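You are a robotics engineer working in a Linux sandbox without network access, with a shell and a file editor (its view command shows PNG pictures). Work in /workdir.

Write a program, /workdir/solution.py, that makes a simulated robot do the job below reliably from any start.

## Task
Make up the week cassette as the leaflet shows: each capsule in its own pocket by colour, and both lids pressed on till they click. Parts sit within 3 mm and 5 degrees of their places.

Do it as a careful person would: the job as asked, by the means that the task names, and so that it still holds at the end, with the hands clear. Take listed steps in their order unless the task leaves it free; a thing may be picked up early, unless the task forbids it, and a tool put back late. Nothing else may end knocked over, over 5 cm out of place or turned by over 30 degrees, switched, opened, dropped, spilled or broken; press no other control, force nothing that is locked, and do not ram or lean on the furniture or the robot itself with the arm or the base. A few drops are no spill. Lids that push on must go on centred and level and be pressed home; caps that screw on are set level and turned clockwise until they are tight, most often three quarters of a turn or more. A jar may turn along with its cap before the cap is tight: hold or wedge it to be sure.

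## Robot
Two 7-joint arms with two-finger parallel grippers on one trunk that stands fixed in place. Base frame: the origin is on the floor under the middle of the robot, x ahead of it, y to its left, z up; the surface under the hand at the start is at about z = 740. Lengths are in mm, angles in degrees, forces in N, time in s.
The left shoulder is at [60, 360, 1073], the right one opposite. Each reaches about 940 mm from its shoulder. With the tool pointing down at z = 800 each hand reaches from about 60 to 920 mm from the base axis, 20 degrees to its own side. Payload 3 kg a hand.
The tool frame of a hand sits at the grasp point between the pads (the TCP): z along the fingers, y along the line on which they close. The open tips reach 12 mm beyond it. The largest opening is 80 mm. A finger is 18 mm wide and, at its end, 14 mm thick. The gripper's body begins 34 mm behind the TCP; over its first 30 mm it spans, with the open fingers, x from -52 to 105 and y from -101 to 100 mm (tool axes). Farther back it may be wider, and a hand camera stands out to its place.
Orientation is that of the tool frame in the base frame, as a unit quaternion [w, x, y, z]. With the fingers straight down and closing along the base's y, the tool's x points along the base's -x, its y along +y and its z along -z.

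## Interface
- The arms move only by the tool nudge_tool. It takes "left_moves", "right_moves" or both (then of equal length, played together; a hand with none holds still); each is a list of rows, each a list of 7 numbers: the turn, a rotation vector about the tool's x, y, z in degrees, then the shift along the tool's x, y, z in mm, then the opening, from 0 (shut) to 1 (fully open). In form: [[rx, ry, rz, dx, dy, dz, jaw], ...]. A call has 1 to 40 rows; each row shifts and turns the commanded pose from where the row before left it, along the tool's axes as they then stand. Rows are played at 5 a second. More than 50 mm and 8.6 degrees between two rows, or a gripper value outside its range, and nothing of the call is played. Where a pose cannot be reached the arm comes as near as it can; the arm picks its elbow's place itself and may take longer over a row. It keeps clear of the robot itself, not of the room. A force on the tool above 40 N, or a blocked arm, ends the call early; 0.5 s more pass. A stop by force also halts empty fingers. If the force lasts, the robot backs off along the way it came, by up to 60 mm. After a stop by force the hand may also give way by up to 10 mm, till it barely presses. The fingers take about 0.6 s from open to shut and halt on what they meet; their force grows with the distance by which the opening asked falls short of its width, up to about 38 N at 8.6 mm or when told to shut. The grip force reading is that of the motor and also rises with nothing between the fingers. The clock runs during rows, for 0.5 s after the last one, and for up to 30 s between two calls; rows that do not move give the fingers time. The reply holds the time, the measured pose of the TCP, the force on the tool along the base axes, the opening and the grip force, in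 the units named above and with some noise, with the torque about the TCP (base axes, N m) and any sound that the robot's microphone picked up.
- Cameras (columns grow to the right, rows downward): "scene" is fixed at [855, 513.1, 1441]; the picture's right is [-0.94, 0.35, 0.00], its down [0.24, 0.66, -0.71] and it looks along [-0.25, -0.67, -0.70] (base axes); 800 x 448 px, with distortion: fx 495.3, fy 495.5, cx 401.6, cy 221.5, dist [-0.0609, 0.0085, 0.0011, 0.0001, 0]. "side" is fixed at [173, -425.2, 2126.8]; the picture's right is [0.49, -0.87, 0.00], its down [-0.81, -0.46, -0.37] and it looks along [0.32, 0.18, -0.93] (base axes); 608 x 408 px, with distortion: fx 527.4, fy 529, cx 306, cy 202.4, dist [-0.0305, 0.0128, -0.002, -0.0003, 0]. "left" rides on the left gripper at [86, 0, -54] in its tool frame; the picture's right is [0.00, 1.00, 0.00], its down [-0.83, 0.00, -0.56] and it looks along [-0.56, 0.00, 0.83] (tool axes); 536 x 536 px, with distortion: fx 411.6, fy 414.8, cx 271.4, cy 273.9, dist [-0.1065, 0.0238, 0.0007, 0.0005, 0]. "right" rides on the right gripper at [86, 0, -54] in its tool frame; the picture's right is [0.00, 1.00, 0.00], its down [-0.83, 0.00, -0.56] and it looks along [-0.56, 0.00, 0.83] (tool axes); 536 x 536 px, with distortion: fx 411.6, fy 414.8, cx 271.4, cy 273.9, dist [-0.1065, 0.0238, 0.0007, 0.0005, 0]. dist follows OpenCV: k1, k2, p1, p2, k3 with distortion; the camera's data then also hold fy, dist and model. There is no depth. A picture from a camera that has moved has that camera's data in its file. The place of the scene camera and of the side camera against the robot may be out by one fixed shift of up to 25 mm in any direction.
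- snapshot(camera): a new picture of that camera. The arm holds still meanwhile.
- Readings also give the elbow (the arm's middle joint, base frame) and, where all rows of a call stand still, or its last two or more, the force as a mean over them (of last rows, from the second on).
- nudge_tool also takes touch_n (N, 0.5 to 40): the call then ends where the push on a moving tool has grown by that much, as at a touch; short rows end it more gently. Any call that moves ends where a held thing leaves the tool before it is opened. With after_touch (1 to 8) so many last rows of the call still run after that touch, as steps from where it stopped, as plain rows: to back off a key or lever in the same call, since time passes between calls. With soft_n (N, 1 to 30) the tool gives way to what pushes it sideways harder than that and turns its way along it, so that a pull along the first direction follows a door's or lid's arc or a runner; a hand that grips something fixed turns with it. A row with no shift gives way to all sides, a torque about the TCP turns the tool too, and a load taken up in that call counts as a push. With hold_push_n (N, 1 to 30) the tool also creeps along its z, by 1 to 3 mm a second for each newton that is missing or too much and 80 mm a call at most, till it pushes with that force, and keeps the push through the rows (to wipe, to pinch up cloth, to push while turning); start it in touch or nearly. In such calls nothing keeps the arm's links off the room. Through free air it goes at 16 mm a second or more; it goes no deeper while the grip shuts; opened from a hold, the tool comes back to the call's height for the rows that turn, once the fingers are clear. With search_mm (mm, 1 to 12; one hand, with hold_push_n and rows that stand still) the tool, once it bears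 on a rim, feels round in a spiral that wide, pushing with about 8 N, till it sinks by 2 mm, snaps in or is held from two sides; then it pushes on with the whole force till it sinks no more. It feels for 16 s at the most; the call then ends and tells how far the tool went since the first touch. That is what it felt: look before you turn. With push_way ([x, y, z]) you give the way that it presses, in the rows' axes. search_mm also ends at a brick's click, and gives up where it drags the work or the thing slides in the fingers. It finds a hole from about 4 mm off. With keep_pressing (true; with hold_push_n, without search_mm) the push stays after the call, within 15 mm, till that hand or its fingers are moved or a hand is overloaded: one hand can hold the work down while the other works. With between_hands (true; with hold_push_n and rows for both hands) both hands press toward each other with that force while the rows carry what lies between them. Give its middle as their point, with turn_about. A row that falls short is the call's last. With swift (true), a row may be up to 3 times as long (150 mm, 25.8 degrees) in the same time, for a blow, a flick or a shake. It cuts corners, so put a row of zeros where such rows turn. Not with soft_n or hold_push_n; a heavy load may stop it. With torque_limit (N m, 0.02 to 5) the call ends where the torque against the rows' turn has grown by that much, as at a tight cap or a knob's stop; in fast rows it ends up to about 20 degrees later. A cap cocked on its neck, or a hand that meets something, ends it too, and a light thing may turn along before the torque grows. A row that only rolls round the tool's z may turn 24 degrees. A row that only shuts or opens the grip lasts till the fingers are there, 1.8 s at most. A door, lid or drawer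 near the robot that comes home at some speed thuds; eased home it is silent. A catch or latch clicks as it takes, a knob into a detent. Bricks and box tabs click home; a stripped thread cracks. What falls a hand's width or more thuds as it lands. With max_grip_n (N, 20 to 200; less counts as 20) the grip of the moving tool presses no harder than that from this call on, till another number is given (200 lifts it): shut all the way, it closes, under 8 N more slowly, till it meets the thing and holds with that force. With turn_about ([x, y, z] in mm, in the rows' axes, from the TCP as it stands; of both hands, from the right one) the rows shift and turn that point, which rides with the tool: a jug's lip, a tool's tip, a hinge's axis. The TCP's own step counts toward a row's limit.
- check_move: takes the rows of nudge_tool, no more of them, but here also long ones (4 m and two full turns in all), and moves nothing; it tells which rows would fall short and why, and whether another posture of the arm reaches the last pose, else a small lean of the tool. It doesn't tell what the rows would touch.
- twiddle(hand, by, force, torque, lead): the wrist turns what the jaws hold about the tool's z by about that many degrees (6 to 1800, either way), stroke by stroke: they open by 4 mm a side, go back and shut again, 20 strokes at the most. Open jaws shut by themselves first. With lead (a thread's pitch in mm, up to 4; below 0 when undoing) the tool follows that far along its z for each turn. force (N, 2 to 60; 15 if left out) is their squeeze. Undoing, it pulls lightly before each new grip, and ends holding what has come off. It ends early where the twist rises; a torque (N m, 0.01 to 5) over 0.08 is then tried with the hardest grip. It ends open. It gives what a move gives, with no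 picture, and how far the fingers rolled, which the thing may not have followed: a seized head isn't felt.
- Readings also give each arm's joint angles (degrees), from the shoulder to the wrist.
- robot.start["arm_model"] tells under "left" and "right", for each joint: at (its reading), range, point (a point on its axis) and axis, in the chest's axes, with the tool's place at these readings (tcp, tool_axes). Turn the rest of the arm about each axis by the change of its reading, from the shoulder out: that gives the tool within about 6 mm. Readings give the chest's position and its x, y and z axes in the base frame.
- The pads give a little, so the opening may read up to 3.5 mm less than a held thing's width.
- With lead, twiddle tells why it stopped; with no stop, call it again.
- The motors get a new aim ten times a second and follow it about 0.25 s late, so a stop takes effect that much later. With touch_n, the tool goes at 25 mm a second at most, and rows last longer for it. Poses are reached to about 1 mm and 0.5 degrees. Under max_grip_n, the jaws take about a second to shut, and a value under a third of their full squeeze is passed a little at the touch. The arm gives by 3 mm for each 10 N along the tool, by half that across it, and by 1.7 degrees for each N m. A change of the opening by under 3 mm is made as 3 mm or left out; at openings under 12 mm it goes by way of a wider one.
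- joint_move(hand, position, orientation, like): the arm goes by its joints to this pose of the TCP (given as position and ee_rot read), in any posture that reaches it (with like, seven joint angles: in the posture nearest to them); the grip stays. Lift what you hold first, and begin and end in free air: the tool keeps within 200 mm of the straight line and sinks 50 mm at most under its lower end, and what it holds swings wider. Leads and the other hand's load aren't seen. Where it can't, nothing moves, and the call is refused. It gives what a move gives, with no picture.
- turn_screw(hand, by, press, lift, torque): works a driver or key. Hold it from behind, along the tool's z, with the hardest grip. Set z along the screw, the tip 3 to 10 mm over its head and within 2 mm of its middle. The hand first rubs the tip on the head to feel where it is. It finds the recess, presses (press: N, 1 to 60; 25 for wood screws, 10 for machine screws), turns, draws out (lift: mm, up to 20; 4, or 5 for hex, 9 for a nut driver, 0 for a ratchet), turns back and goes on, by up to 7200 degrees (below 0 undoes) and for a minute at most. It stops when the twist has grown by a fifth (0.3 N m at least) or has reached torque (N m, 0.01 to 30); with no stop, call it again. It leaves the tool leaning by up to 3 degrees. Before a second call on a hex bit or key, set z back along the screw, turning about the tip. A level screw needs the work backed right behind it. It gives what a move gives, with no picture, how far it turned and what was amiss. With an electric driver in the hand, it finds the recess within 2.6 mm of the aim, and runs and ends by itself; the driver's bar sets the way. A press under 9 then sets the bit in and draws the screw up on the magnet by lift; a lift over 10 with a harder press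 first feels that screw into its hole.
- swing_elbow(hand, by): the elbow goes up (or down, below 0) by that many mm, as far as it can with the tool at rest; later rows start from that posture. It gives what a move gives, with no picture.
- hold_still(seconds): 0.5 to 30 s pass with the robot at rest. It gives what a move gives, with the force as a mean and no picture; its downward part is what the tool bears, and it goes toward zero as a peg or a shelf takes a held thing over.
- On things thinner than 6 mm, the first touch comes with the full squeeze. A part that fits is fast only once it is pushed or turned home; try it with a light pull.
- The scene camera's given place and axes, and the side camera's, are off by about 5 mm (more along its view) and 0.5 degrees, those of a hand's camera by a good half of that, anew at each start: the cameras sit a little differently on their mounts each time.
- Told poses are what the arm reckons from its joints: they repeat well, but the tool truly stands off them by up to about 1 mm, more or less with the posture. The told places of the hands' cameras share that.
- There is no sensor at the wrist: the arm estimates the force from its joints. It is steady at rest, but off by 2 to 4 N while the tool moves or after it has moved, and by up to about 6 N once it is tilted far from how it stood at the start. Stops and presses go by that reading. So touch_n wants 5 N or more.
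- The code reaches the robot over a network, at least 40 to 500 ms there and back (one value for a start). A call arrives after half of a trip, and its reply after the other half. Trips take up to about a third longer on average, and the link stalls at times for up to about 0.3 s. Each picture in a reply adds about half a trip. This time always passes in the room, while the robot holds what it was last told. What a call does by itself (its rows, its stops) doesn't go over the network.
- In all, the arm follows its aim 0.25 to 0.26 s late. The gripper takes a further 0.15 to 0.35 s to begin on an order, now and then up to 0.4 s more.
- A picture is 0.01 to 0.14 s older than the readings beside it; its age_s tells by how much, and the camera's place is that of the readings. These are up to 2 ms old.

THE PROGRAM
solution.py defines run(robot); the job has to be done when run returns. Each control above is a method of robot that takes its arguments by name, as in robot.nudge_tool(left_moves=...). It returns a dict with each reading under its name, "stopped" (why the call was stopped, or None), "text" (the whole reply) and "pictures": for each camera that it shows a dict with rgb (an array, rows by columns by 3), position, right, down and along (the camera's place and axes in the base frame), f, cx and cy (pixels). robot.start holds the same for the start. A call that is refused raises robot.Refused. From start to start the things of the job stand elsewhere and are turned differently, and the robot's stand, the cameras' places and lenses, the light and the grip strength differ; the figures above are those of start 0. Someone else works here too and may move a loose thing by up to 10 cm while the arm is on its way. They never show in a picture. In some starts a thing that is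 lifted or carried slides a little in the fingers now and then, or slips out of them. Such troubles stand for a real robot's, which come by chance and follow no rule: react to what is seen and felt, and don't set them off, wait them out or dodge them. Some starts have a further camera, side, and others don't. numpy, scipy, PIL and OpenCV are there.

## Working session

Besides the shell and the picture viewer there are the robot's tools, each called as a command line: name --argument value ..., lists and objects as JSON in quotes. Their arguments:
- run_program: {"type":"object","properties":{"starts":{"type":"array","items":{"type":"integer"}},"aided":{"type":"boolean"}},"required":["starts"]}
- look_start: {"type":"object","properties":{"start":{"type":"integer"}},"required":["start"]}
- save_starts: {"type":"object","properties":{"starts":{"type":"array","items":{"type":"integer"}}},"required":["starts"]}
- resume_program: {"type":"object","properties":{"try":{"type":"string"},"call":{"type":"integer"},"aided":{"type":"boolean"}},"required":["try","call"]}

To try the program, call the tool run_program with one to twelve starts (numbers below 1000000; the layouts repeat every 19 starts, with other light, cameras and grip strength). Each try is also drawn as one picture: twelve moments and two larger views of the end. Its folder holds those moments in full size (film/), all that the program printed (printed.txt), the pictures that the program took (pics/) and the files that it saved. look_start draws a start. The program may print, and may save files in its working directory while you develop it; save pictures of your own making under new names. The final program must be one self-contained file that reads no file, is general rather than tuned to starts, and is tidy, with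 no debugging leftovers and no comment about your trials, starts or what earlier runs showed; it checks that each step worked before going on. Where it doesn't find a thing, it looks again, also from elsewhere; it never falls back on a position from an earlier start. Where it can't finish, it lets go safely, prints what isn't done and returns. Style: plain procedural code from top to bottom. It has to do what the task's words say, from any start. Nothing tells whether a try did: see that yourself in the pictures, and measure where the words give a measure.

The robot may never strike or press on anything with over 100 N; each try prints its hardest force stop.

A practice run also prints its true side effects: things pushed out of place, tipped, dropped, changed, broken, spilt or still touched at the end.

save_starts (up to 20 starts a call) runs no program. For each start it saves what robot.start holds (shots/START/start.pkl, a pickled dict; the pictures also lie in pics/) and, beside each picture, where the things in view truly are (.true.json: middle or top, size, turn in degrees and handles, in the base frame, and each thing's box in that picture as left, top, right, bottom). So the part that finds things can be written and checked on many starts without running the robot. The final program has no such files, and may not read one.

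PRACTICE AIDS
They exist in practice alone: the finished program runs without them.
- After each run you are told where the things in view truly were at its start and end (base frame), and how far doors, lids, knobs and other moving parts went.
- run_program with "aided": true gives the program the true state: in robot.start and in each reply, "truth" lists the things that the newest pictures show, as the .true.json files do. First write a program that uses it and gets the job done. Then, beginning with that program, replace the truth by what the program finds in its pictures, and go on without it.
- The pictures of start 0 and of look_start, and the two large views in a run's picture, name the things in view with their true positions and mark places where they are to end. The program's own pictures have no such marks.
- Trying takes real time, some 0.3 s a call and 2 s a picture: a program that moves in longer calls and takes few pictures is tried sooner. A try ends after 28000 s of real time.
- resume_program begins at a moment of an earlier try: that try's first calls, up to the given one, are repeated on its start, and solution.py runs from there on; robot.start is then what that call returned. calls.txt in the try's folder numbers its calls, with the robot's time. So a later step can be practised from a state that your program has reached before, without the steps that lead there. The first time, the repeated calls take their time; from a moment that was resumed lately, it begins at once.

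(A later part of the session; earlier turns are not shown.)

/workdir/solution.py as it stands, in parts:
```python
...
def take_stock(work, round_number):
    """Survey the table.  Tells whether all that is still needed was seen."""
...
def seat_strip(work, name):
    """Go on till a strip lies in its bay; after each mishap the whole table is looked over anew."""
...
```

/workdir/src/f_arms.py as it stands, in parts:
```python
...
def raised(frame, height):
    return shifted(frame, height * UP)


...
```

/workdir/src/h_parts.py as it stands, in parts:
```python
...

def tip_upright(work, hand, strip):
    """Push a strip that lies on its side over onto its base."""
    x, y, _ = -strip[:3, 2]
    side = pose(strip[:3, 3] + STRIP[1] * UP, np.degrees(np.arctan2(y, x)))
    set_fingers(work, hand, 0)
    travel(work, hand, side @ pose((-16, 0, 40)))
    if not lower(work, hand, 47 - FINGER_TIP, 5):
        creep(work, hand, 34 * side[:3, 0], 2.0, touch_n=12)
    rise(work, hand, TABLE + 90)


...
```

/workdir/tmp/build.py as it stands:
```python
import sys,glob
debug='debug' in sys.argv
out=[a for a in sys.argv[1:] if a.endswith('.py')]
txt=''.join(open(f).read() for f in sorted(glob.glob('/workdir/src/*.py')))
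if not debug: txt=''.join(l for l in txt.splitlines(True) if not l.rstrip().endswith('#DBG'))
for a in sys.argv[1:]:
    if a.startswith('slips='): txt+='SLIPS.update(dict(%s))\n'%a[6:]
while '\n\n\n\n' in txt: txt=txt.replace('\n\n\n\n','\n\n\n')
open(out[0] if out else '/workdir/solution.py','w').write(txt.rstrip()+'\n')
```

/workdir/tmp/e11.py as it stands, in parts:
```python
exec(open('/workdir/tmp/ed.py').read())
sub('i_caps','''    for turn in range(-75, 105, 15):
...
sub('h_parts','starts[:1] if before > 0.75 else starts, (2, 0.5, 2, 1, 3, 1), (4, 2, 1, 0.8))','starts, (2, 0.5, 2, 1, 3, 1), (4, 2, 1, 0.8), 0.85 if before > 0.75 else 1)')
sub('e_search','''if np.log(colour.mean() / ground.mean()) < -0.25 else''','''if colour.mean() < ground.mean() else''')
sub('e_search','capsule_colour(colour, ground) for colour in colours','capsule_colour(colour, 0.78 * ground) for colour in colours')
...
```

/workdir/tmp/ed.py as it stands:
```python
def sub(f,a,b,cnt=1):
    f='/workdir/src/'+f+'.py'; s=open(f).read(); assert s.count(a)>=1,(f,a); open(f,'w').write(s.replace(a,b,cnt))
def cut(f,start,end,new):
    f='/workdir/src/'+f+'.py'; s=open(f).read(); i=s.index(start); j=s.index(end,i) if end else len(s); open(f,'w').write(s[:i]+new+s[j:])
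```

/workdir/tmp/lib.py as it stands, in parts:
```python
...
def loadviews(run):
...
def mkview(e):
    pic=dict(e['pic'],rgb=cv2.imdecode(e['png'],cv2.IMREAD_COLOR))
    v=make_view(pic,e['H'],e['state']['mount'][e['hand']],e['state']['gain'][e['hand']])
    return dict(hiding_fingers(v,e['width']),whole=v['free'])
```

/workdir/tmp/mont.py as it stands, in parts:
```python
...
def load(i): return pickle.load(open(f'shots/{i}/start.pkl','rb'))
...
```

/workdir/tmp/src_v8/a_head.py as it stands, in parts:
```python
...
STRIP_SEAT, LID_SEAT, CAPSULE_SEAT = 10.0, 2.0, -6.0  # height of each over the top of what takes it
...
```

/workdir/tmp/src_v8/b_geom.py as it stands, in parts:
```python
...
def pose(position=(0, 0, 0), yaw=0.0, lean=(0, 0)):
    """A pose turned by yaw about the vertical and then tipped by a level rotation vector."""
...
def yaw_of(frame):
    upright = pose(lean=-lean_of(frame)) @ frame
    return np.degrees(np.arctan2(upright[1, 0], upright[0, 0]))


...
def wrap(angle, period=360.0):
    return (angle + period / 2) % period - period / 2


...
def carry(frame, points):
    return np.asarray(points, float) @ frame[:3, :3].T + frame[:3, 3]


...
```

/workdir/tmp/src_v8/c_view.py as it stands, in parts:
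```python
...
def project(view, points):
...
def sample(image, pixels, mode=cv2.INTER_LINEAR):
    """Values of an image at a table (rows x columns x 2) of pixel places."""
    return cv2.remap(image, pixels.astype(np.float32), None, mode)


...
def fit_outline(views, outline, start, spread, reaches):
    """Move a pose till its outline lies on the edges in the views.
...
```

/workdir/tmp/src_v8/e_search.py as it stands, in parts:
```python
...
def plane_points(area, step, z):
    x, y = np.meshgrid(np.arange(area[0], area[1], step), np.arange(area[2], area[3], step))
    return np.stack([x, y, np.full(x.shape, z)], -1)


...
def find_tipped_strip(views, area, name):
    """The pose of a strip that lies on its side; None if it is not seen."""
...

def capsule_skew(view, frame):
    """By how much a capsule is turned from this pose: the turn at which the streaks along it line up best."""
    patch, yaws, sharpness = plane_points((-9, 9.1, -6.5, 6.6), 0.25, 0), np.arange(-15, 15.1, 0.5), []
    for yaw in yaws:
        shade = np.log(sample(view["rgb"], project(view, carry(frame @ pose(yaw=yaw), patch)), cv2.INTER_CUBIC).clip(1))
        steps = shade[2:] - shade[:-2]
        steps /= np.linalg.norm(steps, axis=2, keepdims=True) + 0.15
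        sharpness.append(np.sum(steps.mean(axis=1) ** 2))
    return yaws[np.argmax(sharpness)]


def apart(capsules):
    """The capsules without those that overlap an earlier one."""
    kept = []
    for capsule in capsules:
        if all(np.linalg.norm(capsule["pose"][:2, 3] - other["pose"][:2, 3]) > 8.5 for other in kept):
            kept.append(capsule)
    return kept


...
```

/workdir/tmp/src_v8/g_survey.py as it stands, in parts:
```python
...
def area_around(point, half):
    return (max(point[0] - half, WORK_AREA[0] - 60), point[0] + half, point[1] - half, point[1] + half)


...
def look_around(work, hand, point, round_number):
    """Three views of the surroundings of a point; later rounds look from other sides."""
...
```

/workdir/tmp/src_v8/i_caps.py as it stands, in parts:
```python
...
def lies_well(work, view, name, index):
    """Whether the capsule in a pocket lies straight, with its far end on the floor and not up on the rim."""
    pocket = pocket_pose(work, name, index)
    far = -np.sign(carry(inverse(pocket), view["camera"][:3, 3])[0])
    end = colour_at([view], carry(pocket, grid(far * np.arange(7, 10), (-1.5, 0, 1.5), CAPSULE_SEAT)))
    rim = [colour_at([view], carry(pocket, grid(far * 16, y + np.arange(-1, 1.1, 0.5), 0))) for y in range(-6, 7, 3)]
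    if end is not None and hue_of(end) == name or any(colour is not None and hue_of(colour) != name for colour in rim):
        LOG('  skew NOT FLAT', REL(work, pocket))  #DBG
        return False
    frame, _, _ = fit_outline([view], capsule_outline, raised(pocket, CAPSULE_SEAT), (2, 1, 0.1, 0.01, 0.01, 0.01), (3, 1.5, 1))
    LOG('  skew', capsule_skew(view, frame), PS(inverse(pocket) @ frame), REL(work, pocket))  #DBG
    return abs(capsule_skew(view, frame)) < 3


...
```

View /workdir/tmp/o.png

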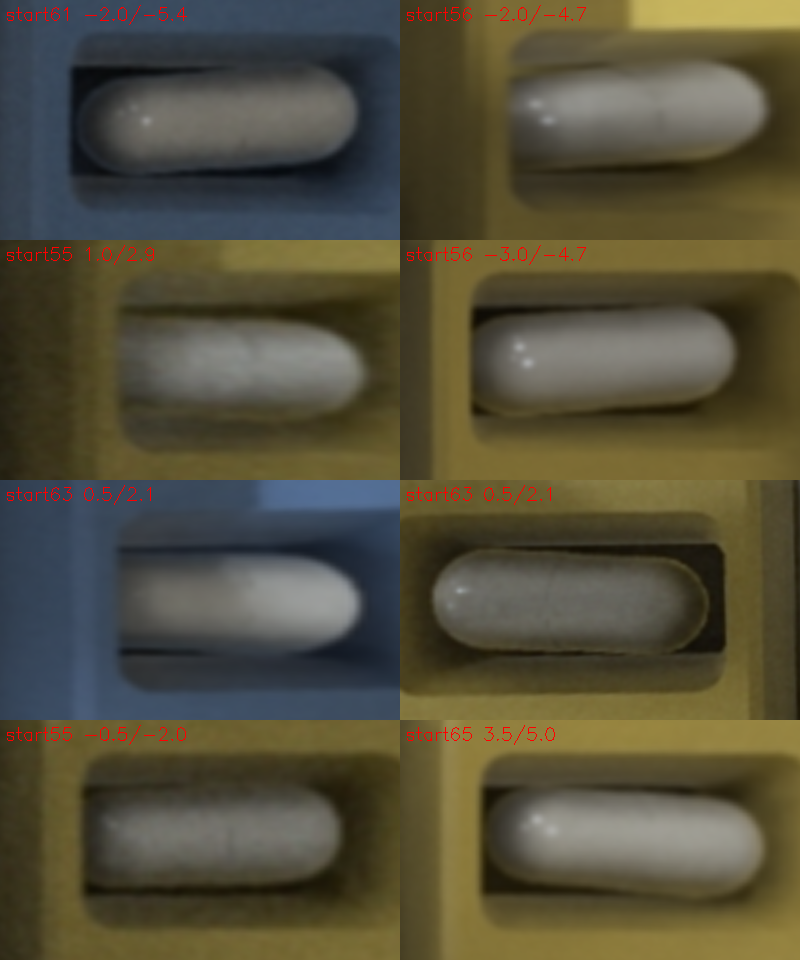

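```bash
cd /workdir && cat > tmp/sk3.py <<'EOF'
exec(open('/workdir/tmp/lib.py').read())
def LOG(*a,**k): pass
D=pickle.load(open('/workdir/tmp/skD.pkl','rb'))
yaws=np.arange(-10,10.1,.5)
for d in D:
    v=mkview(d['e']); f,_,_=fit_outline([v],capsule_outline,raised(d['pocket'],CAPSULE_SEAT),(2,1,0.1,0.01,0.01,0.01),(3,1.5,1))
    patch=plane_points((-9,9.1,-6.5,6.6),0.25,0)
    d['S']=np.array([np.log(sample(v['rgb'],project(v,carry(f@pose(yaw=y),patch)),cv2.INTER_CUBIC).clip(1)) for y in yaws],np.float32)
    g,sh,_=fit_outline([v],capsule_outline,f,(2,1,0.1,0.01,0.01,8),(1.5,1,.7)); d['fit']=wrap(yaw_of(g)-yaw_of(d['pocket']),180)
    del d['e']
pickle.dump(D,open('/workdir/tmp/skS.pkl','wb'))
EOF
python3 tmp/sk3.py; cat > tmp/sk4.py <<'EOF'
import pickle,numpy as np
D=pickle.load(open('/workdir/tmp/skS.pkl','rb')); yaws=np.arange(-10,10.1,.5); Y=np.arange(-6.5,6.6,.25)[1:-1]
def est(S,half=6.5,soft=.15,pol=False,lin=False,L=9):
    S=S[:,:,int((9-L)*4):73-int((9-L)*4)]
    if lin: S=np.exp(S-S[20,18:35].mean())
    st=S[:,2:]-S[:,:-2]; st=st/(np.linalg.norm(st,axis=3,keepdims=True)+soft); m=st.mean(axis=2)
    if pol:
        keep=(m.sum(axis=2)*-np.sign(Y))>0; m=m*keep[...,None]
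    return yaws[np.argmax((m[:,np.abs(Y)<=half]**2).sum(axis=(1,2)))]
def rep(tag,f):
    s=tag.ljust(34)
    for c in 'white red green black'.split():
        X=[(f(d),d['true']) for d in D if d['col']==c]; a,t=np.array(X).T; e=a-t
        s+=' | %s sd%.2f mx%.1f sl%.2f'%(c[0],e.std(),np.abs(e).max(),(a@t)/(t@t))
    print(s)
rep('fit',lambda d:d['fit'])
for kw in [{},dict(half=5.5),dict(half=5),dict(half=4.5),dict(pol=True),dict(pol=True,half=5.25),dict(pol=True,soft=.4),dict(lin=True),dict(lin=True,soft=.4),dict(lin=True,pol=True),dict(lin=True,pol=True,soft=.05),dict(soft=.05),dict(soft=.05,half=5),dict(L=7),dict(L=7,pol=True)]:
    rep(str(kw),lambda d:est(d['S'],**kw))
EOF
python3 tmp/sk4.py
```

```text
fit                                | w sd1.22 mx2.9 sl0.59 | r sd1.53 mx4.5 sl0.46 | g sd1.43 mx4.0 sl0.52 | b sd1.38 mx3.8 sl0.51
{}                                 | w sd1.02 mx3.4 sl0.59 | r sd0.48 mx1.2 sl0.94 | g sd0.50 mx1.3 sl0.88 | b sd0.41 mx1.3 sl0.95
{'half': 5.5}                      | w sd0.99 mx3.4 sl0.60 | r sd0.48 mx1.4 sl0.94 | g sd0.51 mx1.3 sl0.90 | b sd0.43 mx1.3 sl0.94
{'half': 5}                        | w sd1.26 mx3.9 sl0.52 | r sd0.48 mx1.4 sl0.97 | g sd0.47 mx1.2 sl0.93 | b sd0.45 mx1.3 sl0.98
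{'half': 4.5}                      | w sd2.85 mx6.9 sl0.17 | r sd0.52 mx1.4 sl0.96 | g sd0.59 mx1.3 sl0.90 | b sd0.53 mx1.0 sl0.94
{'pol': True}                      | w sd0.98 mx3.4 sl0.62 | r sd0.49 mx1.4 sl0.95 | g sd0.55 mx1.8 sl0.88 | b sd0.49 mx1.3 sl0.95
{'pol': True, 'half': 5.25}        | w sd0.92 mx3.4 sl0.65 | r sd0.52 mx1.4 sl0.93 | g sd0.53 mx1.8 sl0.89 | b sd0.48 mx1.3 sl0.96
{'pol': True, 'soft': 0.4}         | w sd0.94 mx3.4 sl0.63 | r sd0.47 mx1.3 sl0.94 | g sd0.52 mx1.4 sl0.89 | b sd0.46 mx1.3 sl0.95
{'lin': True}                      | w sd1.02 mx3.9 sl0.60 | r sd0.49 mx1.3 sl0.96 | g sd0.50 mx1.3 sl0.89 | b sd0.39 mx1.3 sl0.97
{'lin': True, 'soft': 0.4}         | w sd1.00 mx3.9 sl0.60 | r sd0.49 mx1.3 sl0.96 | g sd0.50 mx1.3 sl0.89 | b sd0.38 mx1.3 sl0.96
{'lin': True, 'pol': True}         | w sd0.82 mx3.4 sl0.70 | r sd0.52 mx1.4 sl0.96 | g sd0.49 mx1.3 sl0.90 | b sd0.44 mx1.3 sl0.97
{'lin': True, 'pol': True, 'soft': 0.05} | w sd0.90 mx3.4 sl0.66 | r sd0.54 mx1.4 sl0.96 | g sd0.50 mx1.5 sl0.89 | b sd0.57 mx1.9 sl0.96
{'soft': 0.05}                     | w sd1.14 mx3.4 sl0.56 | r sd0.47 mx1.1 sl0.95 | g sd0.51 mx1.6 sl0.89 | b sd0.43 mx1.3 sl0.93
{'soft': 0.05, 'half': 5}          | w sd1.22 mx3.9 sl0.56 | r sd0.48 mx1.4 sl0.98 | g sd0.48 mx1.2 sl0.93 | b sd0.47 mx1.3 sl0.97
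{'L': 7}                           | w sd1.07 mx3.4 sl0.58 | r sd0.53 mx1.3 sl0.91 | g sd0.51 mx1.8 sl0.89 | b sd0.48 mx1.3 sl0.91
{'L': 7, 'pol': True}              | w sd1.00 mx3.4 sl0.61 | r sd0.53 mx1.3 sl0.96 | g sd0.48 mx1.4 sl0.90 | b sd0.57 mx1.3 sl0.97
```

```bash
cd /workdir && cat >> tmp/sk4.py <<'EOF'
print()
def est2(S,half=6.5,soft=.15,w=0.,pol=False,lo=0,hi=73,pw=2):
    S=S[:,:,lo:hi]; g=S.mean(axis=3,keepdims=True); S=S-g+w*g
    st=S[:,2:]-S[:,:-2]; st=st/(np.linalg.norm(st,axis=3,keepdims=True)+soft); m=st.mean(axis=2)
    return yaws[np.argmax((np.abs(m[:,np.abs(Y)<=half])**pw).sum(axis=(1,2)))]
def est3(S,half=5.5,gap=2,soft=1e3,pw=2):
    S=np.exp(S.mean(axis=3)); S=S/S[20,18:35].mean()
    st=(S[:,2:]-S[:,:-2])*-np.sign(Y)[:,None]; st=np.clip(st,0,soft); m=st.mean(axis=2)
    return yaws[np.argmax((m[:,np.abs(Y)<=half]**pw).sum(axis=1))]
def est4(S,half=6):
    S=np.exp(S-S[20,18:35].mean()); S=S[:,np.abs(np.arange(-6.5,6.6,.25))<=half]
    S=S/S.mean(axis=1,keepdims=True)
    return yaws[np.argmax(S.mean(axis=2).var(axis=1).sum(axis=1))]
def est5(S,half=6.5):
    S=S[:,2:]+S[:,:-2]-2*S[:,1:-1]; m=S.mean(axis=2)
    return yaws[np.argmax((m[:,np.abs(Y)<=half]**2).sum(axis=(1,2)))]
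for kw in [dict(w=0),dict(w=0,soft=.05),dict(w=.3,soft=.05),dict(w=0,soft=.05,half=5),dict(w=0,soft=1,half=5.25)]: rep('2'+str(kw),lambda d:est2(d['S'],**kw))
for kw in [{},dict(soft=.1),dict(pw=4),dict(soft=.05)]: rep('3'+str(kw),lambda d:est3(d['S'],**kw))
for kw in [{},dict(half=5)]: rep('4'+str(kw),lambda d:est4(d['S'],**kw))
for kw in [{},dict(half=5)]: rep('5'+str(kw),lambda d:est5(d['S'],**kw))
W=sorted([d for d in D if d['col']=='white'],key=lambda d:-abs(d['true']))
print(' '.join('%.1f/%.1f'%(d['true'],est(d['S'])) for d in W))
EOF
python3 tmp/sk4.py | tail -15
```

```text
2{'w': 0}                          | w sd1.36 mx3.4 sl0.42 | r sd0.74 mx2.1 sl0.79 | g sd0.61 mx1.9 sl0.83 | b sd0.52 mx1.5 sl0.98
2{'w': 0, 'soft': 0.05}            | w sd1.35 mx3.4 sl0.41 | r sd0.75 mx2.1 sl0.79 | g sd0.63 mx1.9 sl0.83 | b sd0.51 mx1.5 sl0.97
2{'w': 0.3, 'soft': 0.05}          | w sd1.13 mx3.4 sl0.52 | r sd0.51 mx1.2 sl0.90 | g sd0.55 mx1.6 sl0.86 | b sd0.43 mx1.3 sl0.95
2{'w': 0, 'soft': 0.05, 'half': 5} | w sd1.33 mx3.5 sl0.48 | r sd0.62 mx1.5 sl0.87 | g sd0.59 mx1.9 sl0.86 | b sd0.51 mx1.5 sl0.97
2{'w': 0, 'soft': 1, 'half': 5.25} | w sd1.39 mx4.4 sl0.47 | r sd0.61 mx1.4 sl0.86 | g sd0.59 mx1.7 sl0.85 | b sd0.52 mx1.3 sl0.97
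3{}                                | w sd0.88 mx2.9 sl0.74 | r sd0.53 mx1.4 sl0.98 | g sd0.60 mx1.4 sl0.91 | b sd0.49 mx1.4 sl0.96
3{'soft': 0.1}                     | w sd0.83 mx2.9 sl0.76 | r sd0.66 mx2.1 sl0.94 | g sd0.54 mx1.4 sl0.92 | b sd0.61 mx1.4 sl0.99
3{'pw': 4}                         | w sd0.96 mx2.5 sl0.75 | r sd1.12 mx5.5 sl0.94 | g sd0.80 mx1.9 sl0.88 | b sd0.86 mx4.5 sl0.89
3{'soft': 0.05}                    | w sd0.88 mx3.4 sl0.74 | r sd0.69 mx2.1 sl0.95 | g sd0.54 mx1.4 sl0.98 | b sd0.66 mx1.5 sl0.98
4{}                                | w sd1.01 mx3.2 sl0.64 | r sd0.57 mx1.5 sl0.94 | g sd0.51 mx1.3 sl0.87 | b sd0.59 mx2.7 sl0.98
4{'half': 5}                       | w sd3.27 mx7.6 sl-0.17 | r sd0.81 mx3.5 sl0.89 | g sd1.36 mx7.7 sl0.66 | b sd0.82 mx4.0 sl0.97
5{}                                | w sd1.41 mx3.9 sl0.43 | r sd0.70 mx1.7 sl0.85 | g sd0.76 mx2.4 sl0.81 | b sd0.54 mx1.5 sl0.90
5{'half': 5}                       | w sd1.66 mx5.0 sl0.40 | r sd0.73 mx1.9 sl0.92 | g sd0.78 mx2.4 sl0.86 | b sd0.63 mx1.5 sl0.97
-5.4/-2.0 5.0/4.5 5.0/3.5 -4.7/-3.5 -4.7/-2.0 -4.7/-3.0 4.0/2.5 4.0/3.0 3.5/2.5 3.1/2.0 2.9/1.0 -2.7/-1.5 -2.2/-2.0 2.1/0.5 2.1/0.5 -2.0/-0.5 -2.0/-0.5 -2.0/-1.5 -1.9/-0.5 -1.9/-1.0 1.1/0.0 -1.1/0.0 -1.1/0.0 -1.0/-1.0 -1.0/-1.0 -1.0/-0.5 0.9/0.0 0.9/0.5 0.9/0.5 0.8/0.0 -0.7/-1.0 0.7/-0.5 0.7/0.5 -0.6/-0.5 -0.6/-1.0 -0.6/0.0 -0.6/0.0 0.6/0.5 0.4/0.5 -0.4/0.0 0.4/0.5 0.3/0.0 0.3/0.5 0.3/0.5 -0.2/0.0 0.2/0.0 0.2/1.0 0.2/0.5 0.1/0.0 -0.1/0.0 -0.1/1.0 0.1/-1.0 0.1/0.0 0.1/0.0 -0.1/-0.5 0.0/0.0 0.0/0.0 0.0/0.0
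```

```bash
cd /workdir && cat >> tmp/sk4.py <<'EOF'
for f in (lambda S:est3(S,soft=.1),lambda S:est(S,lin=True,pol=True),lambda S:est3(S,half=6.5,soft=.1)):
    print(' '.join('%.1f/%.1f'%(d['true'],f(d['S'])) for d in W[:24]), max(abs(f(d['S'])) for d in W[24:]))
EOF
python3 tmp/sk4.py | tail -3; grep -h -A8 "stroke" runs/032_start6[57]/log.txt | grep -E "stroke|skew" | cut -c1-140
```

```text
-5.4/-2.5 5.0/5.0 5.0/4.0 -4.7/-3.5 -4.7/-4.0 -4.7/-2.5 4.0/3.0 4.0/3.5 3.5/4.0 3.1/3.0 2.9/1.0 -2.7/-1.5 -2.2/-2.0 2.1/1.5 2.1/2.0 -2.0/-1.5 -2.0/-1.5 -2.0/-2.0 -1.9/-1.5 -1.9/-1.0 1.1/0.5 -1.1/-1.0 -1.1/0.5 -1.0/-1.5 1.5
-5.4/-2.0 5.0/4.0 5.0/3.0 -4.7/-3.5 -4.7/-3.5 -4.7/-3.5 4.0/3.5 4.0/3.5 3.5/2.5 3.1/3.0 2.9/2.0 -2.7/-2.0 -2.2/-2.0 2.1/0.5 2.1/2.0 -2.0/-1.0 -2.0/-1.5 -2.0/-2.0 -1.9/-1.0 -1.9/-1.5 1.1/0.5 -1.1/0.0 -1.1/0.5 -1.0/-1.0 1.5
-5.4/-2.5 5.0/5.0 5.0/4.0 -4.7/-3.5 -4.7/-4.0 -4.7/-2.5 4.0/3.0 4.0/3.5 3.5/4.0 3.1/3.0 2.9/1.0 -2.7/-1.5 -2.2/-2.0 2.1/1.5 2.1/2.0 -2.0/-1.5 -2.0/-1.5 -2.0/-2.0 -1.9/-1.5 -1.9/-1.0 1.1/0.5 -1.1/0.5 -1.1/1.0 -1.0/-1.5 1.5
  stroke left (-0.4 -0.0 -0.4 y0.3 l-0.2,0.1) -0.4 [-0.5, -0.4, 4.0] -> 0.1 [-5.3, 1.1, 4.6]
  skew 1.5 (0.6 0.5 -6.0 y0.0 l0.0,0.0) R[-0.1 1.3 z758 yaw 1]
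  stroke left (0.6 -0.1 -0.8 y-0.1 l-0.2,-0.1) -0.8 [1.4, -0.3, 2.8] -> -0.5 [-4.3, 0.2, 6.2]
  skew 0.0 (0.8 -0.6 -6.0 y0.0 l-0.0,-0.0) R[3.2 1.0 z758 yaw 1]
  stroke right (0.2 -1.1 -1.0 y-0.2 l-0.1,0.1) -1.3 [1.0, -0.6, 4.6] -> -0.9 [5.8, -1.3, 5.2]
  skew 0.5 (0.4 -0.5 -6.0 y0.0 l-0.0,0.0) R[-0.7 -1.3 z758 yaw 1]
  stroke left (0.6 0.4 -1.0 y-0.0 l-0.2,0.1) -0.8 [0.6, -2.1, 1.6] -> -0.5 [-4.2, 0.6, 4.7]
  skew 0.0 (1.1 0.6 -6.0 y-0.0 l0.0,-0.0) R[3.2 1.2 z758 yaw 0]
  stroke left (0.3 0.1 -1.2 y-0.0 l0.0,-0.1) -1.1 [-0.3, 0.0, 3.8] -> -0.7 [-3.9, 0.1, 6.8]
  skew 0.0 (1.6 0.7 -6.0 y-0.0 l0.0,-0.0) R[4.2 1.0 z758 yaw 0]
  stroke left (1.0 -0.3 -0.9 y0.2 l-0.1,0.3) -1.0 [-1.1, -1.4, 3.2] -> -0.4 [-3.7, -0.9, 4.6]
  skew 0.0 (-1.0 0.4 -6.0 y-0.0 l0.0,0.0) R[-0.0 0.3 z758 yaw 0]
```

```bash
cd /workdir && cat >> tmp/sk4.py <<'EOF'
t=np.array([d['true'] for d in D])
for tag,f in (('old',est),('3 .1',lambda S:est3(S,half=6.5,soft=.1)),('3 .2',lambda S:est3(S,half=6.5,soft=.2)),('3 .15 5.5',lambda S:est3(S,half=5.5,soft=.15))):
    a=np.array([f(d['S']) for d in D])
    print(tag,[(th,int((np.abs(a)>=th).sum()),np.abs(t[np.abs(a)<th]).max().round(1),int(((np.abs(a)>=th)&(np.abs(t)<1.5)).sum())) for th in (1.5,2,2.5,3)], np.abs(a[np.abs(t)>4.5]).min())
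EOF
python3 tmp/sk4.py | tail -4 | sed 's/np.float64//g'
```

```text
old [(1.5, 103, (2.9), 7), (2, 84, (2.9), 0), (2.5, 71, (5.4), 0), (3, 58, (5.4), 0)] 2.0
3 .1 [(1.5, 111, (2.9), 15), (2, 90, (2.9), 4), (2.5, 74, (3.0), 0), (3, 63, (5.4), 0)] 2.5
3 .2 [(1.5, 117, (2.3), 18), (2, 92, (2.9), 2), (2.5, 79, (3.0), 1), (3, 62, (3.9), 0)] 3.0
3 .15 5.5 [(1.5, 120, (2.3), 19), (2, 92, (2.9), 3), (2.5, 78, (3.0), 0), (3, 67, (5.4), 0)] 2.5
```

```bash
cd /workdir && python3 - <<'EOF'
exec(open('/workdir/tmp/ed.py').read())
cut('e_search','def capsule_skew(','def apart(','''def capsule_skew(view, frame):
    """By how much a capsule is turned from this pose: the turn at which its rounded flanks line up best."""
    patch, yaws, sharpness = plane_points((-9, 9.1, -6.5, 6.6), 0.25, 0), np.arange(-15, 15.1, 0.5), []
    core, inward = np.abs(patch[..., 1]) <= 2, -np.sign(patch[1:-1, :, 1])
    for yaw in yaws:
        colours = sample(view["rgb"], project(view, carry(frame @ pose(yaw=yaw), patch)), cv2.INTER_CUBIC)
        shade = np.cbrt(colours.clip(1).prod(axis=2))
        rises = np.clip((shade[2:] - shade[:-2]) * inward / shade[core].mean(), 0, 0.2)
        sharpness.append(np.sum(rises.mean(axis=1) ** 2))
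    return yaws[np.argmax(sharpness)]


''')
sub('i_caps','return abs(capsule_skew(view, frame)) < 3','return abs(capsule_skew(view, frame)) < 2.5')
EOF
cat > tmp/sk5.py <<'EOF'
exec(open('/workdir/tmp/lib.py').read())
D=pickle.load(open('/workdir/tmp/skD.pkl','rb')); a=[]
for d in D:
    v=mkview(d['e']); f,_,_=fit_outline([v],capsule_outline,raised(d['pocket'],CAPSULE_SEAT),(2,1,0.1,0.01,0.01,0.01),(3,1.5,1)); a.append(capsule_skew(v,f))
a=np.array(a); t=np.array([d['true'] for d in D]); c=np.array([d['col'] for d in D])
for k in set(c): print(k,(a-t)[c==k].std().round(2),np.abs(a-t)[c==k].max().round(1))
print((abs(a)>=2.5).sum(),abs(t[abs(a)<2.5]).max(),abs(a[abs(t)>4.5]).min())
EOF
python3 tmp/sk5.py
```

```text
green 0.57 1.5
red 0.6 1.5
black 0.55 1.4
white 0.9 2.4
79 2.956810845434717 3.0
```

```bash
cd /workdir && cat src/g_survey.py
```

```text
# ---------------------------------------------------------------- keeping track of the things

def area_around(point, half):
    return (max(point[0] - half, WORK_AREA[0] - 60), point[0] + half, point[1] - half, point[1] + half)


def overhead(work, hand, point, height, yaw=0.0):
    """A pose from which the camera looks steeply down on a point, drawn in to where the arm reaches."""
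    frame = pose((point[0], point[1], TABLE + height), yaw) @ pose(lean=(0, 15))
    for _ in range(60):
        if strain(work, hand, frame) < 8:
            break
        frame = shifted(frame, -10 * outward(work, hand, frame))
    return frame


def look_around(work, hand, point, round_number):
    """Three views of the surroundings of a point; later rounds look from other sides."""
    views = []
    yaw = (0, -50, 50)[round_number % 3]
    for offset in ((-60, 90), (-60, -90), (60, 0)):
        travel(work, hand, overhead(work, hand, carry(pose(point, yaw), (*offset, 0)), 225, yaw))
        views.append(look(work, hand))
    return views


def survey(work, round_number):
    """Views of the whole table; the first ones also tell how each camera sits on its hand."""
    views = []
    shift, yaw = ((0, 0), (35, -25), (-35, 25))[round_number % 3]
    for hand, places in (("left", ((450, 260), (680, 280), (640, 120))),
                         ("right", ((450, -560), (680, -560), (680, -290), (680, -20), (450, -20), (450, -290)))):
        pictures, mounts = [], []
        work["opening"][hand] = 80
        for x, y in places:
            travel(work, hand, overhead(work, hand, (x, y + shift), 225, yaw))
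            play(work, hand, [[0] * 6])
            pictures.append(work["robot"].snapshot(camera=hand)["pictures"][hand])
            mounts.append(inverse(hand_pose(work, hand)) @ camera_pose(pictures[-1]))
        if hand not in work["mount"]:
            told = pose(np.mean([mount[:3, 3] for mount in mounts], axis=0))
            told[:3, :3] = Rotation.from_matrix([mount[:3, :3] for mount in mounts]).mean().as_matrix()
            mount, share = find_mount(pictures, told, grip_width(work, hand))
            LOG('mount', hand, (mount - told)[:3, 3], share)  #DBG
            if share < 0.7:
                continue
            work["told"][hand], work["mount"][hand] = told, mount
            work["gain"][hand] = find_gain(pictures, mount, grip_width(work, hand))
        views += [look(work, hand, picture) for picture in pictures]
    return views


def read_leaflet(work):
    for middle in (-170, -280, -60):
        views = []
        for y in (middle + 60, middle - 60):
            travel(work, "right", pose((690, y, TABLE + 250), lean=(0, -20)))
            views.append(look(work, "right"))
        sheet = find_sheet(*views)
        found = None if sheet is None else read_drawing(views, sheet)
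        if found:
            work["sheet"], work["plan"] = found
            LOG('leaflet', work["sheet"][:2, 3], work["plan"])  #DBG
            return True
    return False


def footprints(work):
    """Pose and half size of the cassette and of the loose strips and lids."""
    things = [(strip, (STRIP[0] + 8, STRIP[1])) for strip in work["strips"].values()]
    things += [(lid, LID) for lid in work["lids"]]
    return things + ([] if work["cassette"] is None else [(work["cassette"], CASSETTE)])


def without_sheet(work, view):
    """The view without the leaflet, whose pictures look like the things themselves."""
    camera = inverse(work["sheet"]) @ view["camera"]
    rows, columns = np.indices(view["free"].shape)
    ways = rays(dict(view, camera=camera), np.dstack([columns, rows]))
    hits = camera[:3, 3] - ways * camera[2, 3] / np.minimum(ways[:, 2:], -1e-6)
    clear = (np.abs(hits[:, 0]) > SHEET[0] + 10) | (hits[:, 1] < 0)
    return dict(view, free=view["free"] * clear.reshape(rows.shape))


def note_parts(work, views):
    """Take note of the cassette, the mat and the loose strips and lids that these views show."""
    for key, found in (("cassette", find_cassette(views, WORK_AREA, work["seated"])), ("mat", find_mat(views, WORK_AREA))):
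        if found is not None:
            work[key] = found
    if work["cassette"] is None:
        return
    for name in [name for name in ROWS if name not in work["seated"]]:
        for finder in (find_strip, find_tipped_strip):
            strip = finder(views, WORK_AREA, name)
            if strip is not None:
                work["strips"][name] = strip
                break
    lids = [(merit - 0.1 * sum(box_distance(doubt, LID, lid[:3, 3]) < 0 for doubt in work["doubts"]), lid)
            for merit, lid in find_lids(views, WORK_AREA)
            if all(gap(work["cassette"] @ seat_of(name), lid)[0] > 15 for name in work["closed"])]
    LOG('lids', *['%.2f' % m + PS(l) for m, l in lids])  #DBG
    work["lids"] = [lid for _, lid in sorted(lids, key=merit_of, reverse=True)[:len(ROWS) - len(work["closed"])]]
    LOG('parts', PS(work["cassette"]), 'mat', PS(work["mat"]), *[k[0] + PS(s) for k, s in work["strips"].items()], *map(PS, work["lids"]))  #DBG


def floor_under(work, point):
    on_mat = work["mat"] is not None and box_distance(work["mat"], MAT, point) < 0
    return TABLE + MAT_FLOOR * on_mat


def is_gone(view, capsule):
    """Whether a view shows a capsule's place clearly, and no capsule there."""
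    point = capsule["pose"][:3, 3]
    ring = point + rectangle(0, 0, 0, 18, 18, 4, 8.0)[:, :3]
    if unit(view["camera"][:3, 3] - point)[2] < 0.77 or not is_free(view, project(view, ring)).all():
        return False
    return fit_outline([view], capsule_outline, capsule["pose"], (3, 3, 0.1, 0.01, 0.1, 8), (5, 3, 1.5))[1] < 0.7


def note_capsules(work, views):
    """Bring the list of loose capsules up to date with what these views show."""
    seen = []
    for view in views:
        eye = view["camera"][:3, 3]
        middle = eye + view["camera"][:3, 2] * (TABLE - eye[2]) / view["camera"][2, 2]
        area = area_around(middle, 0.85 * (eye[2] - TABLE))
        for capsule in find_capsules(view, area, TABLE + 7):
            place = capsule["pose"][:3, 3]
            if all(box_distance(frame, half, place) > 2 for frame, half in footprints(work)):
                place += (place - eye) * (floor_under(work, place) + CAPSULE_RADIUS - place[2]) / (place[2] - eye[2])
                seen.append((np.linalg.norm(place - eye), capsule))
    older = [old for old in work["capsules"] if not any(is_gone(view, old) for view in views)]
    work["capsules"] = apart([capsule for _, capsule in sorted(seen, key=lambda pair: pair[0])] + older)


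def track_cassette(work, views):
    """Refit the cassette where it was last seen.  False if these views don't show it there."""
    def outline(eye):
        return cassette_outline(eye, work["seated"])

    def merit(fit):
        return fit[1] + relief(views, [fit[0] @ seat_of(name) for name in work["seated"]])

    starts = [work["cassette"] @ pose(shift) for shift in grid((0, -4, 4), (0, -4, 4), 0)]
    fits = [fit_outline(views, outline, start, (3, 3, 0.7, 0.2, 0.2, 2), (4, 2, 1.2, 1)) for start in starts]
    frame, share, shown = max(fits, key=merit)
    LOG('cassette', PS(frame), round(share, 2), round(shown, 2), 'pol', round(merit((frame, 0)), 2), 'first', round(merit(fits[0]), 2), TRUE(work, 'cassette', frame))  #DBG
    if share < 0.65 or shown < 0.1 or work["seated"] and merit((frame, share)) < 1.25:
        return False
    work["cassette"] = level(frame)
    return True


def find_cassette_again(work, hand, held=None):
    """Look for the cassette around its last place; held: the corners of what the hand holds, in its frame."""
    for round_number in range(3):
        views = look_around(work, hand, work["cassette"][:3, 3], round_number)
        if held is not None:
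            views = [hiding(view, carry(view["hand"], held)) for view in views]
        frame = find_cassette(views, area_around(work["cassette"][:3, 3], 280), work["seated"])
        LOG('cassette again', PS(frame))  #DBG
        if frame is not None:
            work["cassette"] = level(frame)
            return True
    return False


def take_stock(work, round_number):
    """Survey the table.  Tells whether all that is still needed was seen."""
    views = survey(work, round_number)
    if len(work["mount"]) < len(SIDES):
        return False
    if work["plan"] is None and not read_leaflet(work):
        return False
    views = [without_sheet(work, view) for view in views]
    note_parts(work, views)
    note_capsules(work, views)
    LOG('capsules', *[c["colour"][0:3] + str(c["pose"][:2, 3].round().astype(int)) for c in work["capsules"]])  #DBG
    wanted = [colour for name in ROWS for index, colour in enumerate(work["plan"][name])
              if (name, index) not in work["filled"]]
    loose = [capsule["colour"] for capsule in work["capsules"]]
    return (work["cassette"] is not None and work["mat"] is not None
            and len(work["strips"]) + len(work["seated"]) == len(work["lids"]) + len(work["closed"]) == len(ROWS)
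            and all(loose.count(colour) >= wanted.count(colour) for colour in wanted))
```

```bash
cd /workdir && for f in runs/0{08,15,16,20,23,24,32}_start*/log.txt; do awk -v f=$f '/^===/{ph=$2} /left the tool/{print substr(f,6,11), ph}' $f; done | tr '\n' ';'; echo; ls runs | grep -E "^0(08|15|16|20|23|24|32)_" | wc -l; grep -n "#2[0-9] \|#3[0-9] \|#4[0-2] " runs/015_start21/log.txt | cut -c1-160 | head -24
```

```text
008_start5/ pocket;008_start9/ pocket;015_start19 strip;015_start19 strip;015_start21 strip;016_start10 lids;020_start1/ strip;020_start1/ strip;023_start41 strip;023_start45 lids;023_start45 lids;024_start50 lids;024_start55 lids;032_start62 strip;032_start62 lids;
54
23:   #20 part (631.3 -424.2 762.2 y90.2 l0.1,0.0) 0.99 1.0 T[631 -421 753 y-90 t0]
27:   #21 part (612.9 -205.9 763.1 y114.0 l-0.4,-0.2) 0.18 1.0 T[708 -140 755 y-66 t0]
28:   #22    #23    #24 parts (682.0 -155.9 754.1 y-65.5 l0.1,-0.1) mat (659.0 143.8 748.2 y5.3 l-0.0,0.0) e(611.6 -209.3 762.2 y-65.3 l-0.4,-0.2) (772.5 -424.9
29:   #25 part (614.1 -208.2 762.3 y114.0 l-0.4,-0.2) 0.17 1.0 T[708 -140 755 y-66 t0]
30:   #26    #27    #28 parts (681.4 -155.0 754.0 y-65.6 l0.2,-0.2) mat (659.0 143.8 748.2 y5.3 l-0.0,0.0) e(611.6 -209.3 762.2 y-65.3 l-0.4,-0.2) (706.3 -428.7
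31:   #29 part (612.7 -204.9 763.4 y113.9 l-0.5,-0.3) 0.19 1.0 T[708 -140 755 y-66 t0]
32:   #30    #31    #32 parts (681.5 -155.3 754.5 y-65.6 l0.1,-0.2) mat (659.0 143.8 748.2 y5.3 l-0.0,0.0) e(611.6 -209.3 762.2 y-65.3 l-0.4,-0.2) (853.6 -244.5
33:   #33 part (612.9 -205.7 763.2 y113.9 l-0.4,-0.2) 0.19 1.0 T[708 -140 755 y-66 t0]
34:   #34    #35    #36 parts (681.9 -155.8 754.1 y-65.5 l0.1,-0.1) mat (659.0 143.8 748.2 y5.3 l-0.0,0.0) e(611.6 -209.3 762.2 y-65.3 l-0.4,-0.2) (772.2 -424.7
35:   #37 part (613.7 -205.7 763.2 y114.5 l-0.4,-0.3) 0.21 1.0 T[708 -140 755 y-66 t0]
36:   #38    #39    #40 parts (681.3 -155.0 754.1 y-65.6 l0.2,-0.1) mat (659.0 143.8 748.2 y5.3 l-0.0,0.0) e(611.6 -209.3 762.2 y-65.3 l-0.4,-0.2) (705.8 -427.9
```

```bash
cd /workdir && cat > tmp/drv_tip.py <<'EOF'
def drive(work, hand):
    work['strips'] = {}; work['opening'][hand] = 80
    take_stock(work, 0)
    LOG('=== strip', seat_strip(work, 'evening'))
EOF
python3 tmp/dev.py 015_start21 22 tmp/drv_tip.py; grep -n "work.update" solution.py | cut -c1-100; python3 - <<'EOF'
exec(open('/workdir/tmp/lib.py').read())
E=loadviews('015_start21'); print(list(E[22]['state'].keys()), E[22]['state']['seated'], [t for t in E[22]['truth'] if 'strip' in t['name']])
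EOF
```

```text
resume 015_start21 call 78 hand right
1884:    work.update({'cassette':np.array([[0.4156068740523313, 0.9095443508924947, 0.0, 681.2783724
['cassette', 'mat', 'strips', 'lids', 'seated', 'sheet', 'mount', 'told', 'filled', 'capsules', 'closed', 'opening', 'misses', 'plan', 'gain'] {'morning'} [{'name': 'morning strip', 'centre': [708.0, -140.0, 755.0], 'size': [168.0, 38.0, 18.0], 'yaw': -66.0, 'tilt': 0, 'foot_top_z': [746.0, 764.0]}, {'name': 'evening strip', 'centre': [609.0, -421.0, 763.0], 'size': [168.0, 38.0, 18.0], 'yaw': -87.0, 'tilt': 90, 'foot_top_z': [744.0, 782.0]}]
```

resume_program --try "015_start21" --call 78 --aided true

```text
start 21: the program ran to its end; ended at 347 s after 89 calls; force stops 0; side effects: none; picture: runs/033_start21/film.png
truly, at the start (base frame, mm): week cassette middle [681.0, -155.0, 747.0], turned -66.0 degrees; morning strip middle [429.0, -335.0, 749.0], turned 106.0 degrees; moringa capsule middle [476.0, 53.0, 745.0], turned 43.0 degrees; beetroot capsule middle [687.0, 172.0, 749.0], turned 12.0 degrees; moringa capsule middle [586.0, 115.0, 749.0], turned -21.0 degrees; beetroot capsule middle [705.0, 109.0, 749.0], turned 104.0 degrees; moringa capsule middle [606.0, 46.0, 749.0], turned -77.0 degrees; calcium capsule middle [747.0, 177.0, 749.0], turned -2.0 degrees; calcium capsule middle [768.0, 109.0, 749.0], turned -179.0 degrees; evening strip middle [631.0, -421.0, 753.0], turned -90.0 degrees; black seed capsule middle [623.0, 216.0, 749.0], turned -2.0 degrees; calcium capsule middle [718.0, 262.0, 749.0], turned 94.0 degrees; black seed capsule middle [639.0, 166.0, 749.0], turned -105.0 degrees; beetroot capsule middle [683.0, 222.0, 749.0], turned -2.0 degrees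; black seed capsule middle [632.0, 117.0, 749.0], turned -2.0 degrees; moringa capsule middle [556.0, 177.0, 749.0], turned -173.0 degrees
truly, at the end (base frame, mm): week cassette middle [681.0, -156.0, 747.0], turned -66.0 degrees; morning strip middle [708.0, -140.0, 755.0], turned -66.0 degrees; moringa capsule middle [476.0, 53.0, 745.0], turned 43.0 degrees; beetroot capsule middle [687.0, 172.0, 749.0], turned 12.0 degrees; moringa capsule middle [586.0, 115.0, 749.0], turned -21.0 degrees; beetroot capsule middle [705.0, 109.0, 749.0], turned 104.0 degrees; moringa capsule middle [606.0, 46.0, 749.0], turned -77.0 degrees; calcium capsule middle [747.0, 177.0, 749.0], turned -2.0 degrees; calcium capsule middle [768.0, 109.0, 749.0], turned -179.0 degrees; evening strip middle [652.0, -164.0, 755.0], turned -65.0 degrees; black seed capsule middle [623.0, 216.0, 749.0], turned -2.0 degrees; calcium capsule middle [718.0, 262.0, 749.0], turned 94.0 degrees; black seed capsule middle [639.0, 166.0, 749.0], turned -105.0 degrees; beetroot capsule middle [683.0, 222.0, 749.0], turned -2.0 degrees; black seed capsule middle [632.0, 117.0, 749.0], turned -2.0 degrees; moringa capsule middle [556.0, 177.0, 749.0], turned -173.0 degrees
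```

```bash
cd /workdir && cut -c1-220 runs/033_start21/log.txt | head -40; python3 tmp/build.py debug slips=strip=0.35,lid=0.3,capsule=0.04,most=2
```

```text
   #1    #2    #3    #4    #5    #6    #7    #8    #9 strip evening 0.55 on side (610.1 -423.9 782.5 y92.9 l0.4,-0.4) 0.82 mottling [] mottling [] lids 0.83(771.6 -424.6 754.2 y91.0 l1.3,5.2) 0.75(700.7 -425.5 753.7 y90.
parts (681.7 -155.3 754.6 y-66.0 l0.1,-0.2) mat (659.2 143.8 748.2 y5.3 l-0.0,0.0) e(601.2 -424.3 763.5 y92.6 l4.6,-90.3) (771.6 -424.6 754.2 y91.0 l1.3,5.2) (700.7 -425.5 753.7 y90.5 l0.7,1.2)
capsules gre[586 115] gre[556 177] bla[632 116] bla[622 215] gre[606  46] bla[638 166] red[682 221] bla[652  65] whi[718 262] red[687 171] gre[476  53] red[705 109] whi[747 176] whi[768 108]
MISHAP
   #10    #11    #12    #13    #14    #15    #16    #17    #18 strip evening 0.86 lids 0.83(771.3 -422.7 754.7 y90.3 l0.6,5.6) 0.75(701.0 -425.2 753.5 y89.6 l-0.5,1.9)
parts (681.7 -155.4 754.6 y-65.8 l0.1,-0.3) mat (659.2 143.9 748.2 y5.3 l-0.0,0.0) e(638.8 -424.0 762.1 y92.6 l0.2,-0.9) (771.3 -422.7 754.7 y90.3 l0.6,5.6) (701.0 -425.2 753.5 y89.6 l-0.5,1.9)
capsules gre[586 115] gre[556 177] bla[632 116] bla[622 216] gre[606  46] bla[638 166] red[682 221] bla[652  64] whi[718 262] red[687 171] gre[476  53] red[705 109] whi[747 176] whi[768 109]
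   #19 part (639.0 -421.0 759.0 y93.1 l1.4,-1.0) 0.97 T[638 -420 753 y-87 t0]
   #20 part (638.1 -423.5 762.1 y92.8 l0.1,0.7) 0.91 T[638 -420 753 y-87 t0]
tab [-0.49 -0.03 -0.01]
grasp (0.1 -0.3 0.2 y-0.2 l-0.0,0.2)
   #21 held (-0.1 -0.0 -4.7 y-180.0 l0.0,-0.2) 0.99 (0.2 -0.1 -4.7 y-179.8 l-0.5,-0.5) 1.0
   #22 held (-0.1 -0.0 -4.7 y-180.0 l0.0,-0.2) 0.99 (0.2 -0.0 -4.7 y-179.8 l-0.5,-0.5) 1.0
cassette (681.2 -155.7 754.3 y-65.4 l0.1,0.0) 0.97 0.29 pol 1.0 first 1.97 T[681 -156 747 y-66 t0]
settle 0.28 0.22
stopped right in row 20 (right hand): touch (653.3 -167.9 772.7 y114.7 l-0.6,-0.0)
lowered (0.4 0.5 3.7 y0.1 l0.2,0.3) [-0.4, -0.6, 0.5] 
stopped right in row 12 (right hand): touch (653.2 -167.2 769.3 y114.7 l-0.4,-0.0)
lowered (1.1 0.3 0.3 y0.2 l0.2,0.2) [0.2, -1.8, 0.3] 
   #23 cassette (680.9 -155.4 754.0 y-65.5 l-0.2,-0.2) 0.81 0.92 pol 0.99 first 1.79 T[681 -156 747 y-66 t0]
sits (-0.1 -0.5 0.1 y0.5 l-0.0,0.0) 0.95
=== strip True
```

```bash
cd /workdir && python3 - <<'EOF'
exec(open('/workdir/tmp/ed.py').read())
sub('h_parts','''def tip_upright(work, hand, strip):
    """Push a strip that lies on its side over onto its base."""
''','''def tip_upright(work, hand, name, place):
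    """Look which way the pockets of a strip face that lies on its side, and push it over onto its base."""
    strip = find_tipped_strip(look_around(work, hand, place, 0), area_around(place, 150), name)
    if strip is None:
        return
''')
sub('h_parts','tip_upright(work, hand, strip)\n        return False','tip_upright(work, hand, name, strip[:3, 3])\n        return False')
EOF
python3 tmp/dev.py 015_start21 22 tmp/drv_tip.py
```

```text
resume 015_start21 call 78 hand right
```

resume_program --try "015_start21" --call 78 --aided true

```text
start 21: the program ran to its end; ended at 466 s after 145 calls; force stops 0; side effects: none; picture: runs/034_start21/film.png
truly, at the start (base frame, mm): week cassette middle [681.0, -155.0, 747.0], turned -66.0 degrees; morning strip middle [429.0, -335.0, 749.0], turned 106.0 degrees; moringa capsule middle [476.0, 53.0, 745.0], turned 43.0 degrees; beetroot capsule middle [687.0, 172.0, 749.0], turned 12.0 degrees; moringa capsule middle [586.0, 115.0, 749.0], turned -21.0 degrees; beetroot capsule middle [705.0, 109.0, 749.0], turned 104.0 degrees; moringa capsule middle [606.0, 46.0, 749.0], turned -77.0 degrees; calcium capsule middle [747.0, 177.0, 749.0], turned -2.0 degrees; calcium capsule middle [768.0, 109.0, 749.0], turned -179.0 degrees; evening strip middle [631.0, -421.0, 753.0], turned -90.0 degrees; black seed capsule middle [623.0, 216.0, 749.0], turned -2.0 degrees; calcium capsule middle [718.0, 262.0, 749.0], turned 94.0 degrees; black seed capsule middle [639.0, 166.0, 749.0], turned -105.0 degrees; beetroot capsule middle [683.0, 222.0, 749.0], turned -2.0 degrees; black seed capsule middle [632.0, 117.0, 749.0], turned -2.0 degrees; moringa capsule middle [556.0, 177.0, 749.0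], turned -173.0 degrees
truly, at the end (base frame, mm): week cassette middle [681.0, -156.0, 747.0], turned -65.0 degrees; morning strip middle [707.0, -140.0, 755.0], turned -65.0 degrees; moringa capsule middle [476.0, 53.0, 745.0], turned 43.0 degrees; beetroot capsule middle [687.0, 172.0, 749.0], turned 12.0 degrees; moringa capsule middle [586.0, 115.0, 749.0], turned -21.0 degrees; beetroot capsule middle [705.0, 109.0, 749.0], turned 104.0 degrees; moringa capsule middle [606.0, 46.0, 749.0], turned -77.0 degrees; calcium capsule middle [747.0, 177.0, 749.0], turned -2.0 degrees; calcium capsule middle [768.0, 109.0, 749.0], turned -179.0 degrees; evening strip middle [652.0, -166.0, 755.0], turned -65.0 degrees; black seed capsule middle [623.0, 216.0, 749.0], turned -2.0 degrees; calcium capsule middle [718.0, 262.0, 749.0], turned 94.0 degrees; black seed capsule middle [639.0, 166.0, 749.0], turned -105.0 degrees; beetroot capsule middle [683.0, 222.0, 749.0], turned -2.0 degrees; black seed capsule middle [632.0, 117.0, 749.0], turned -2.0 degrees; moringa capsule middle [556.0, 177.0, 749.0], turned -173.0 degrees
```

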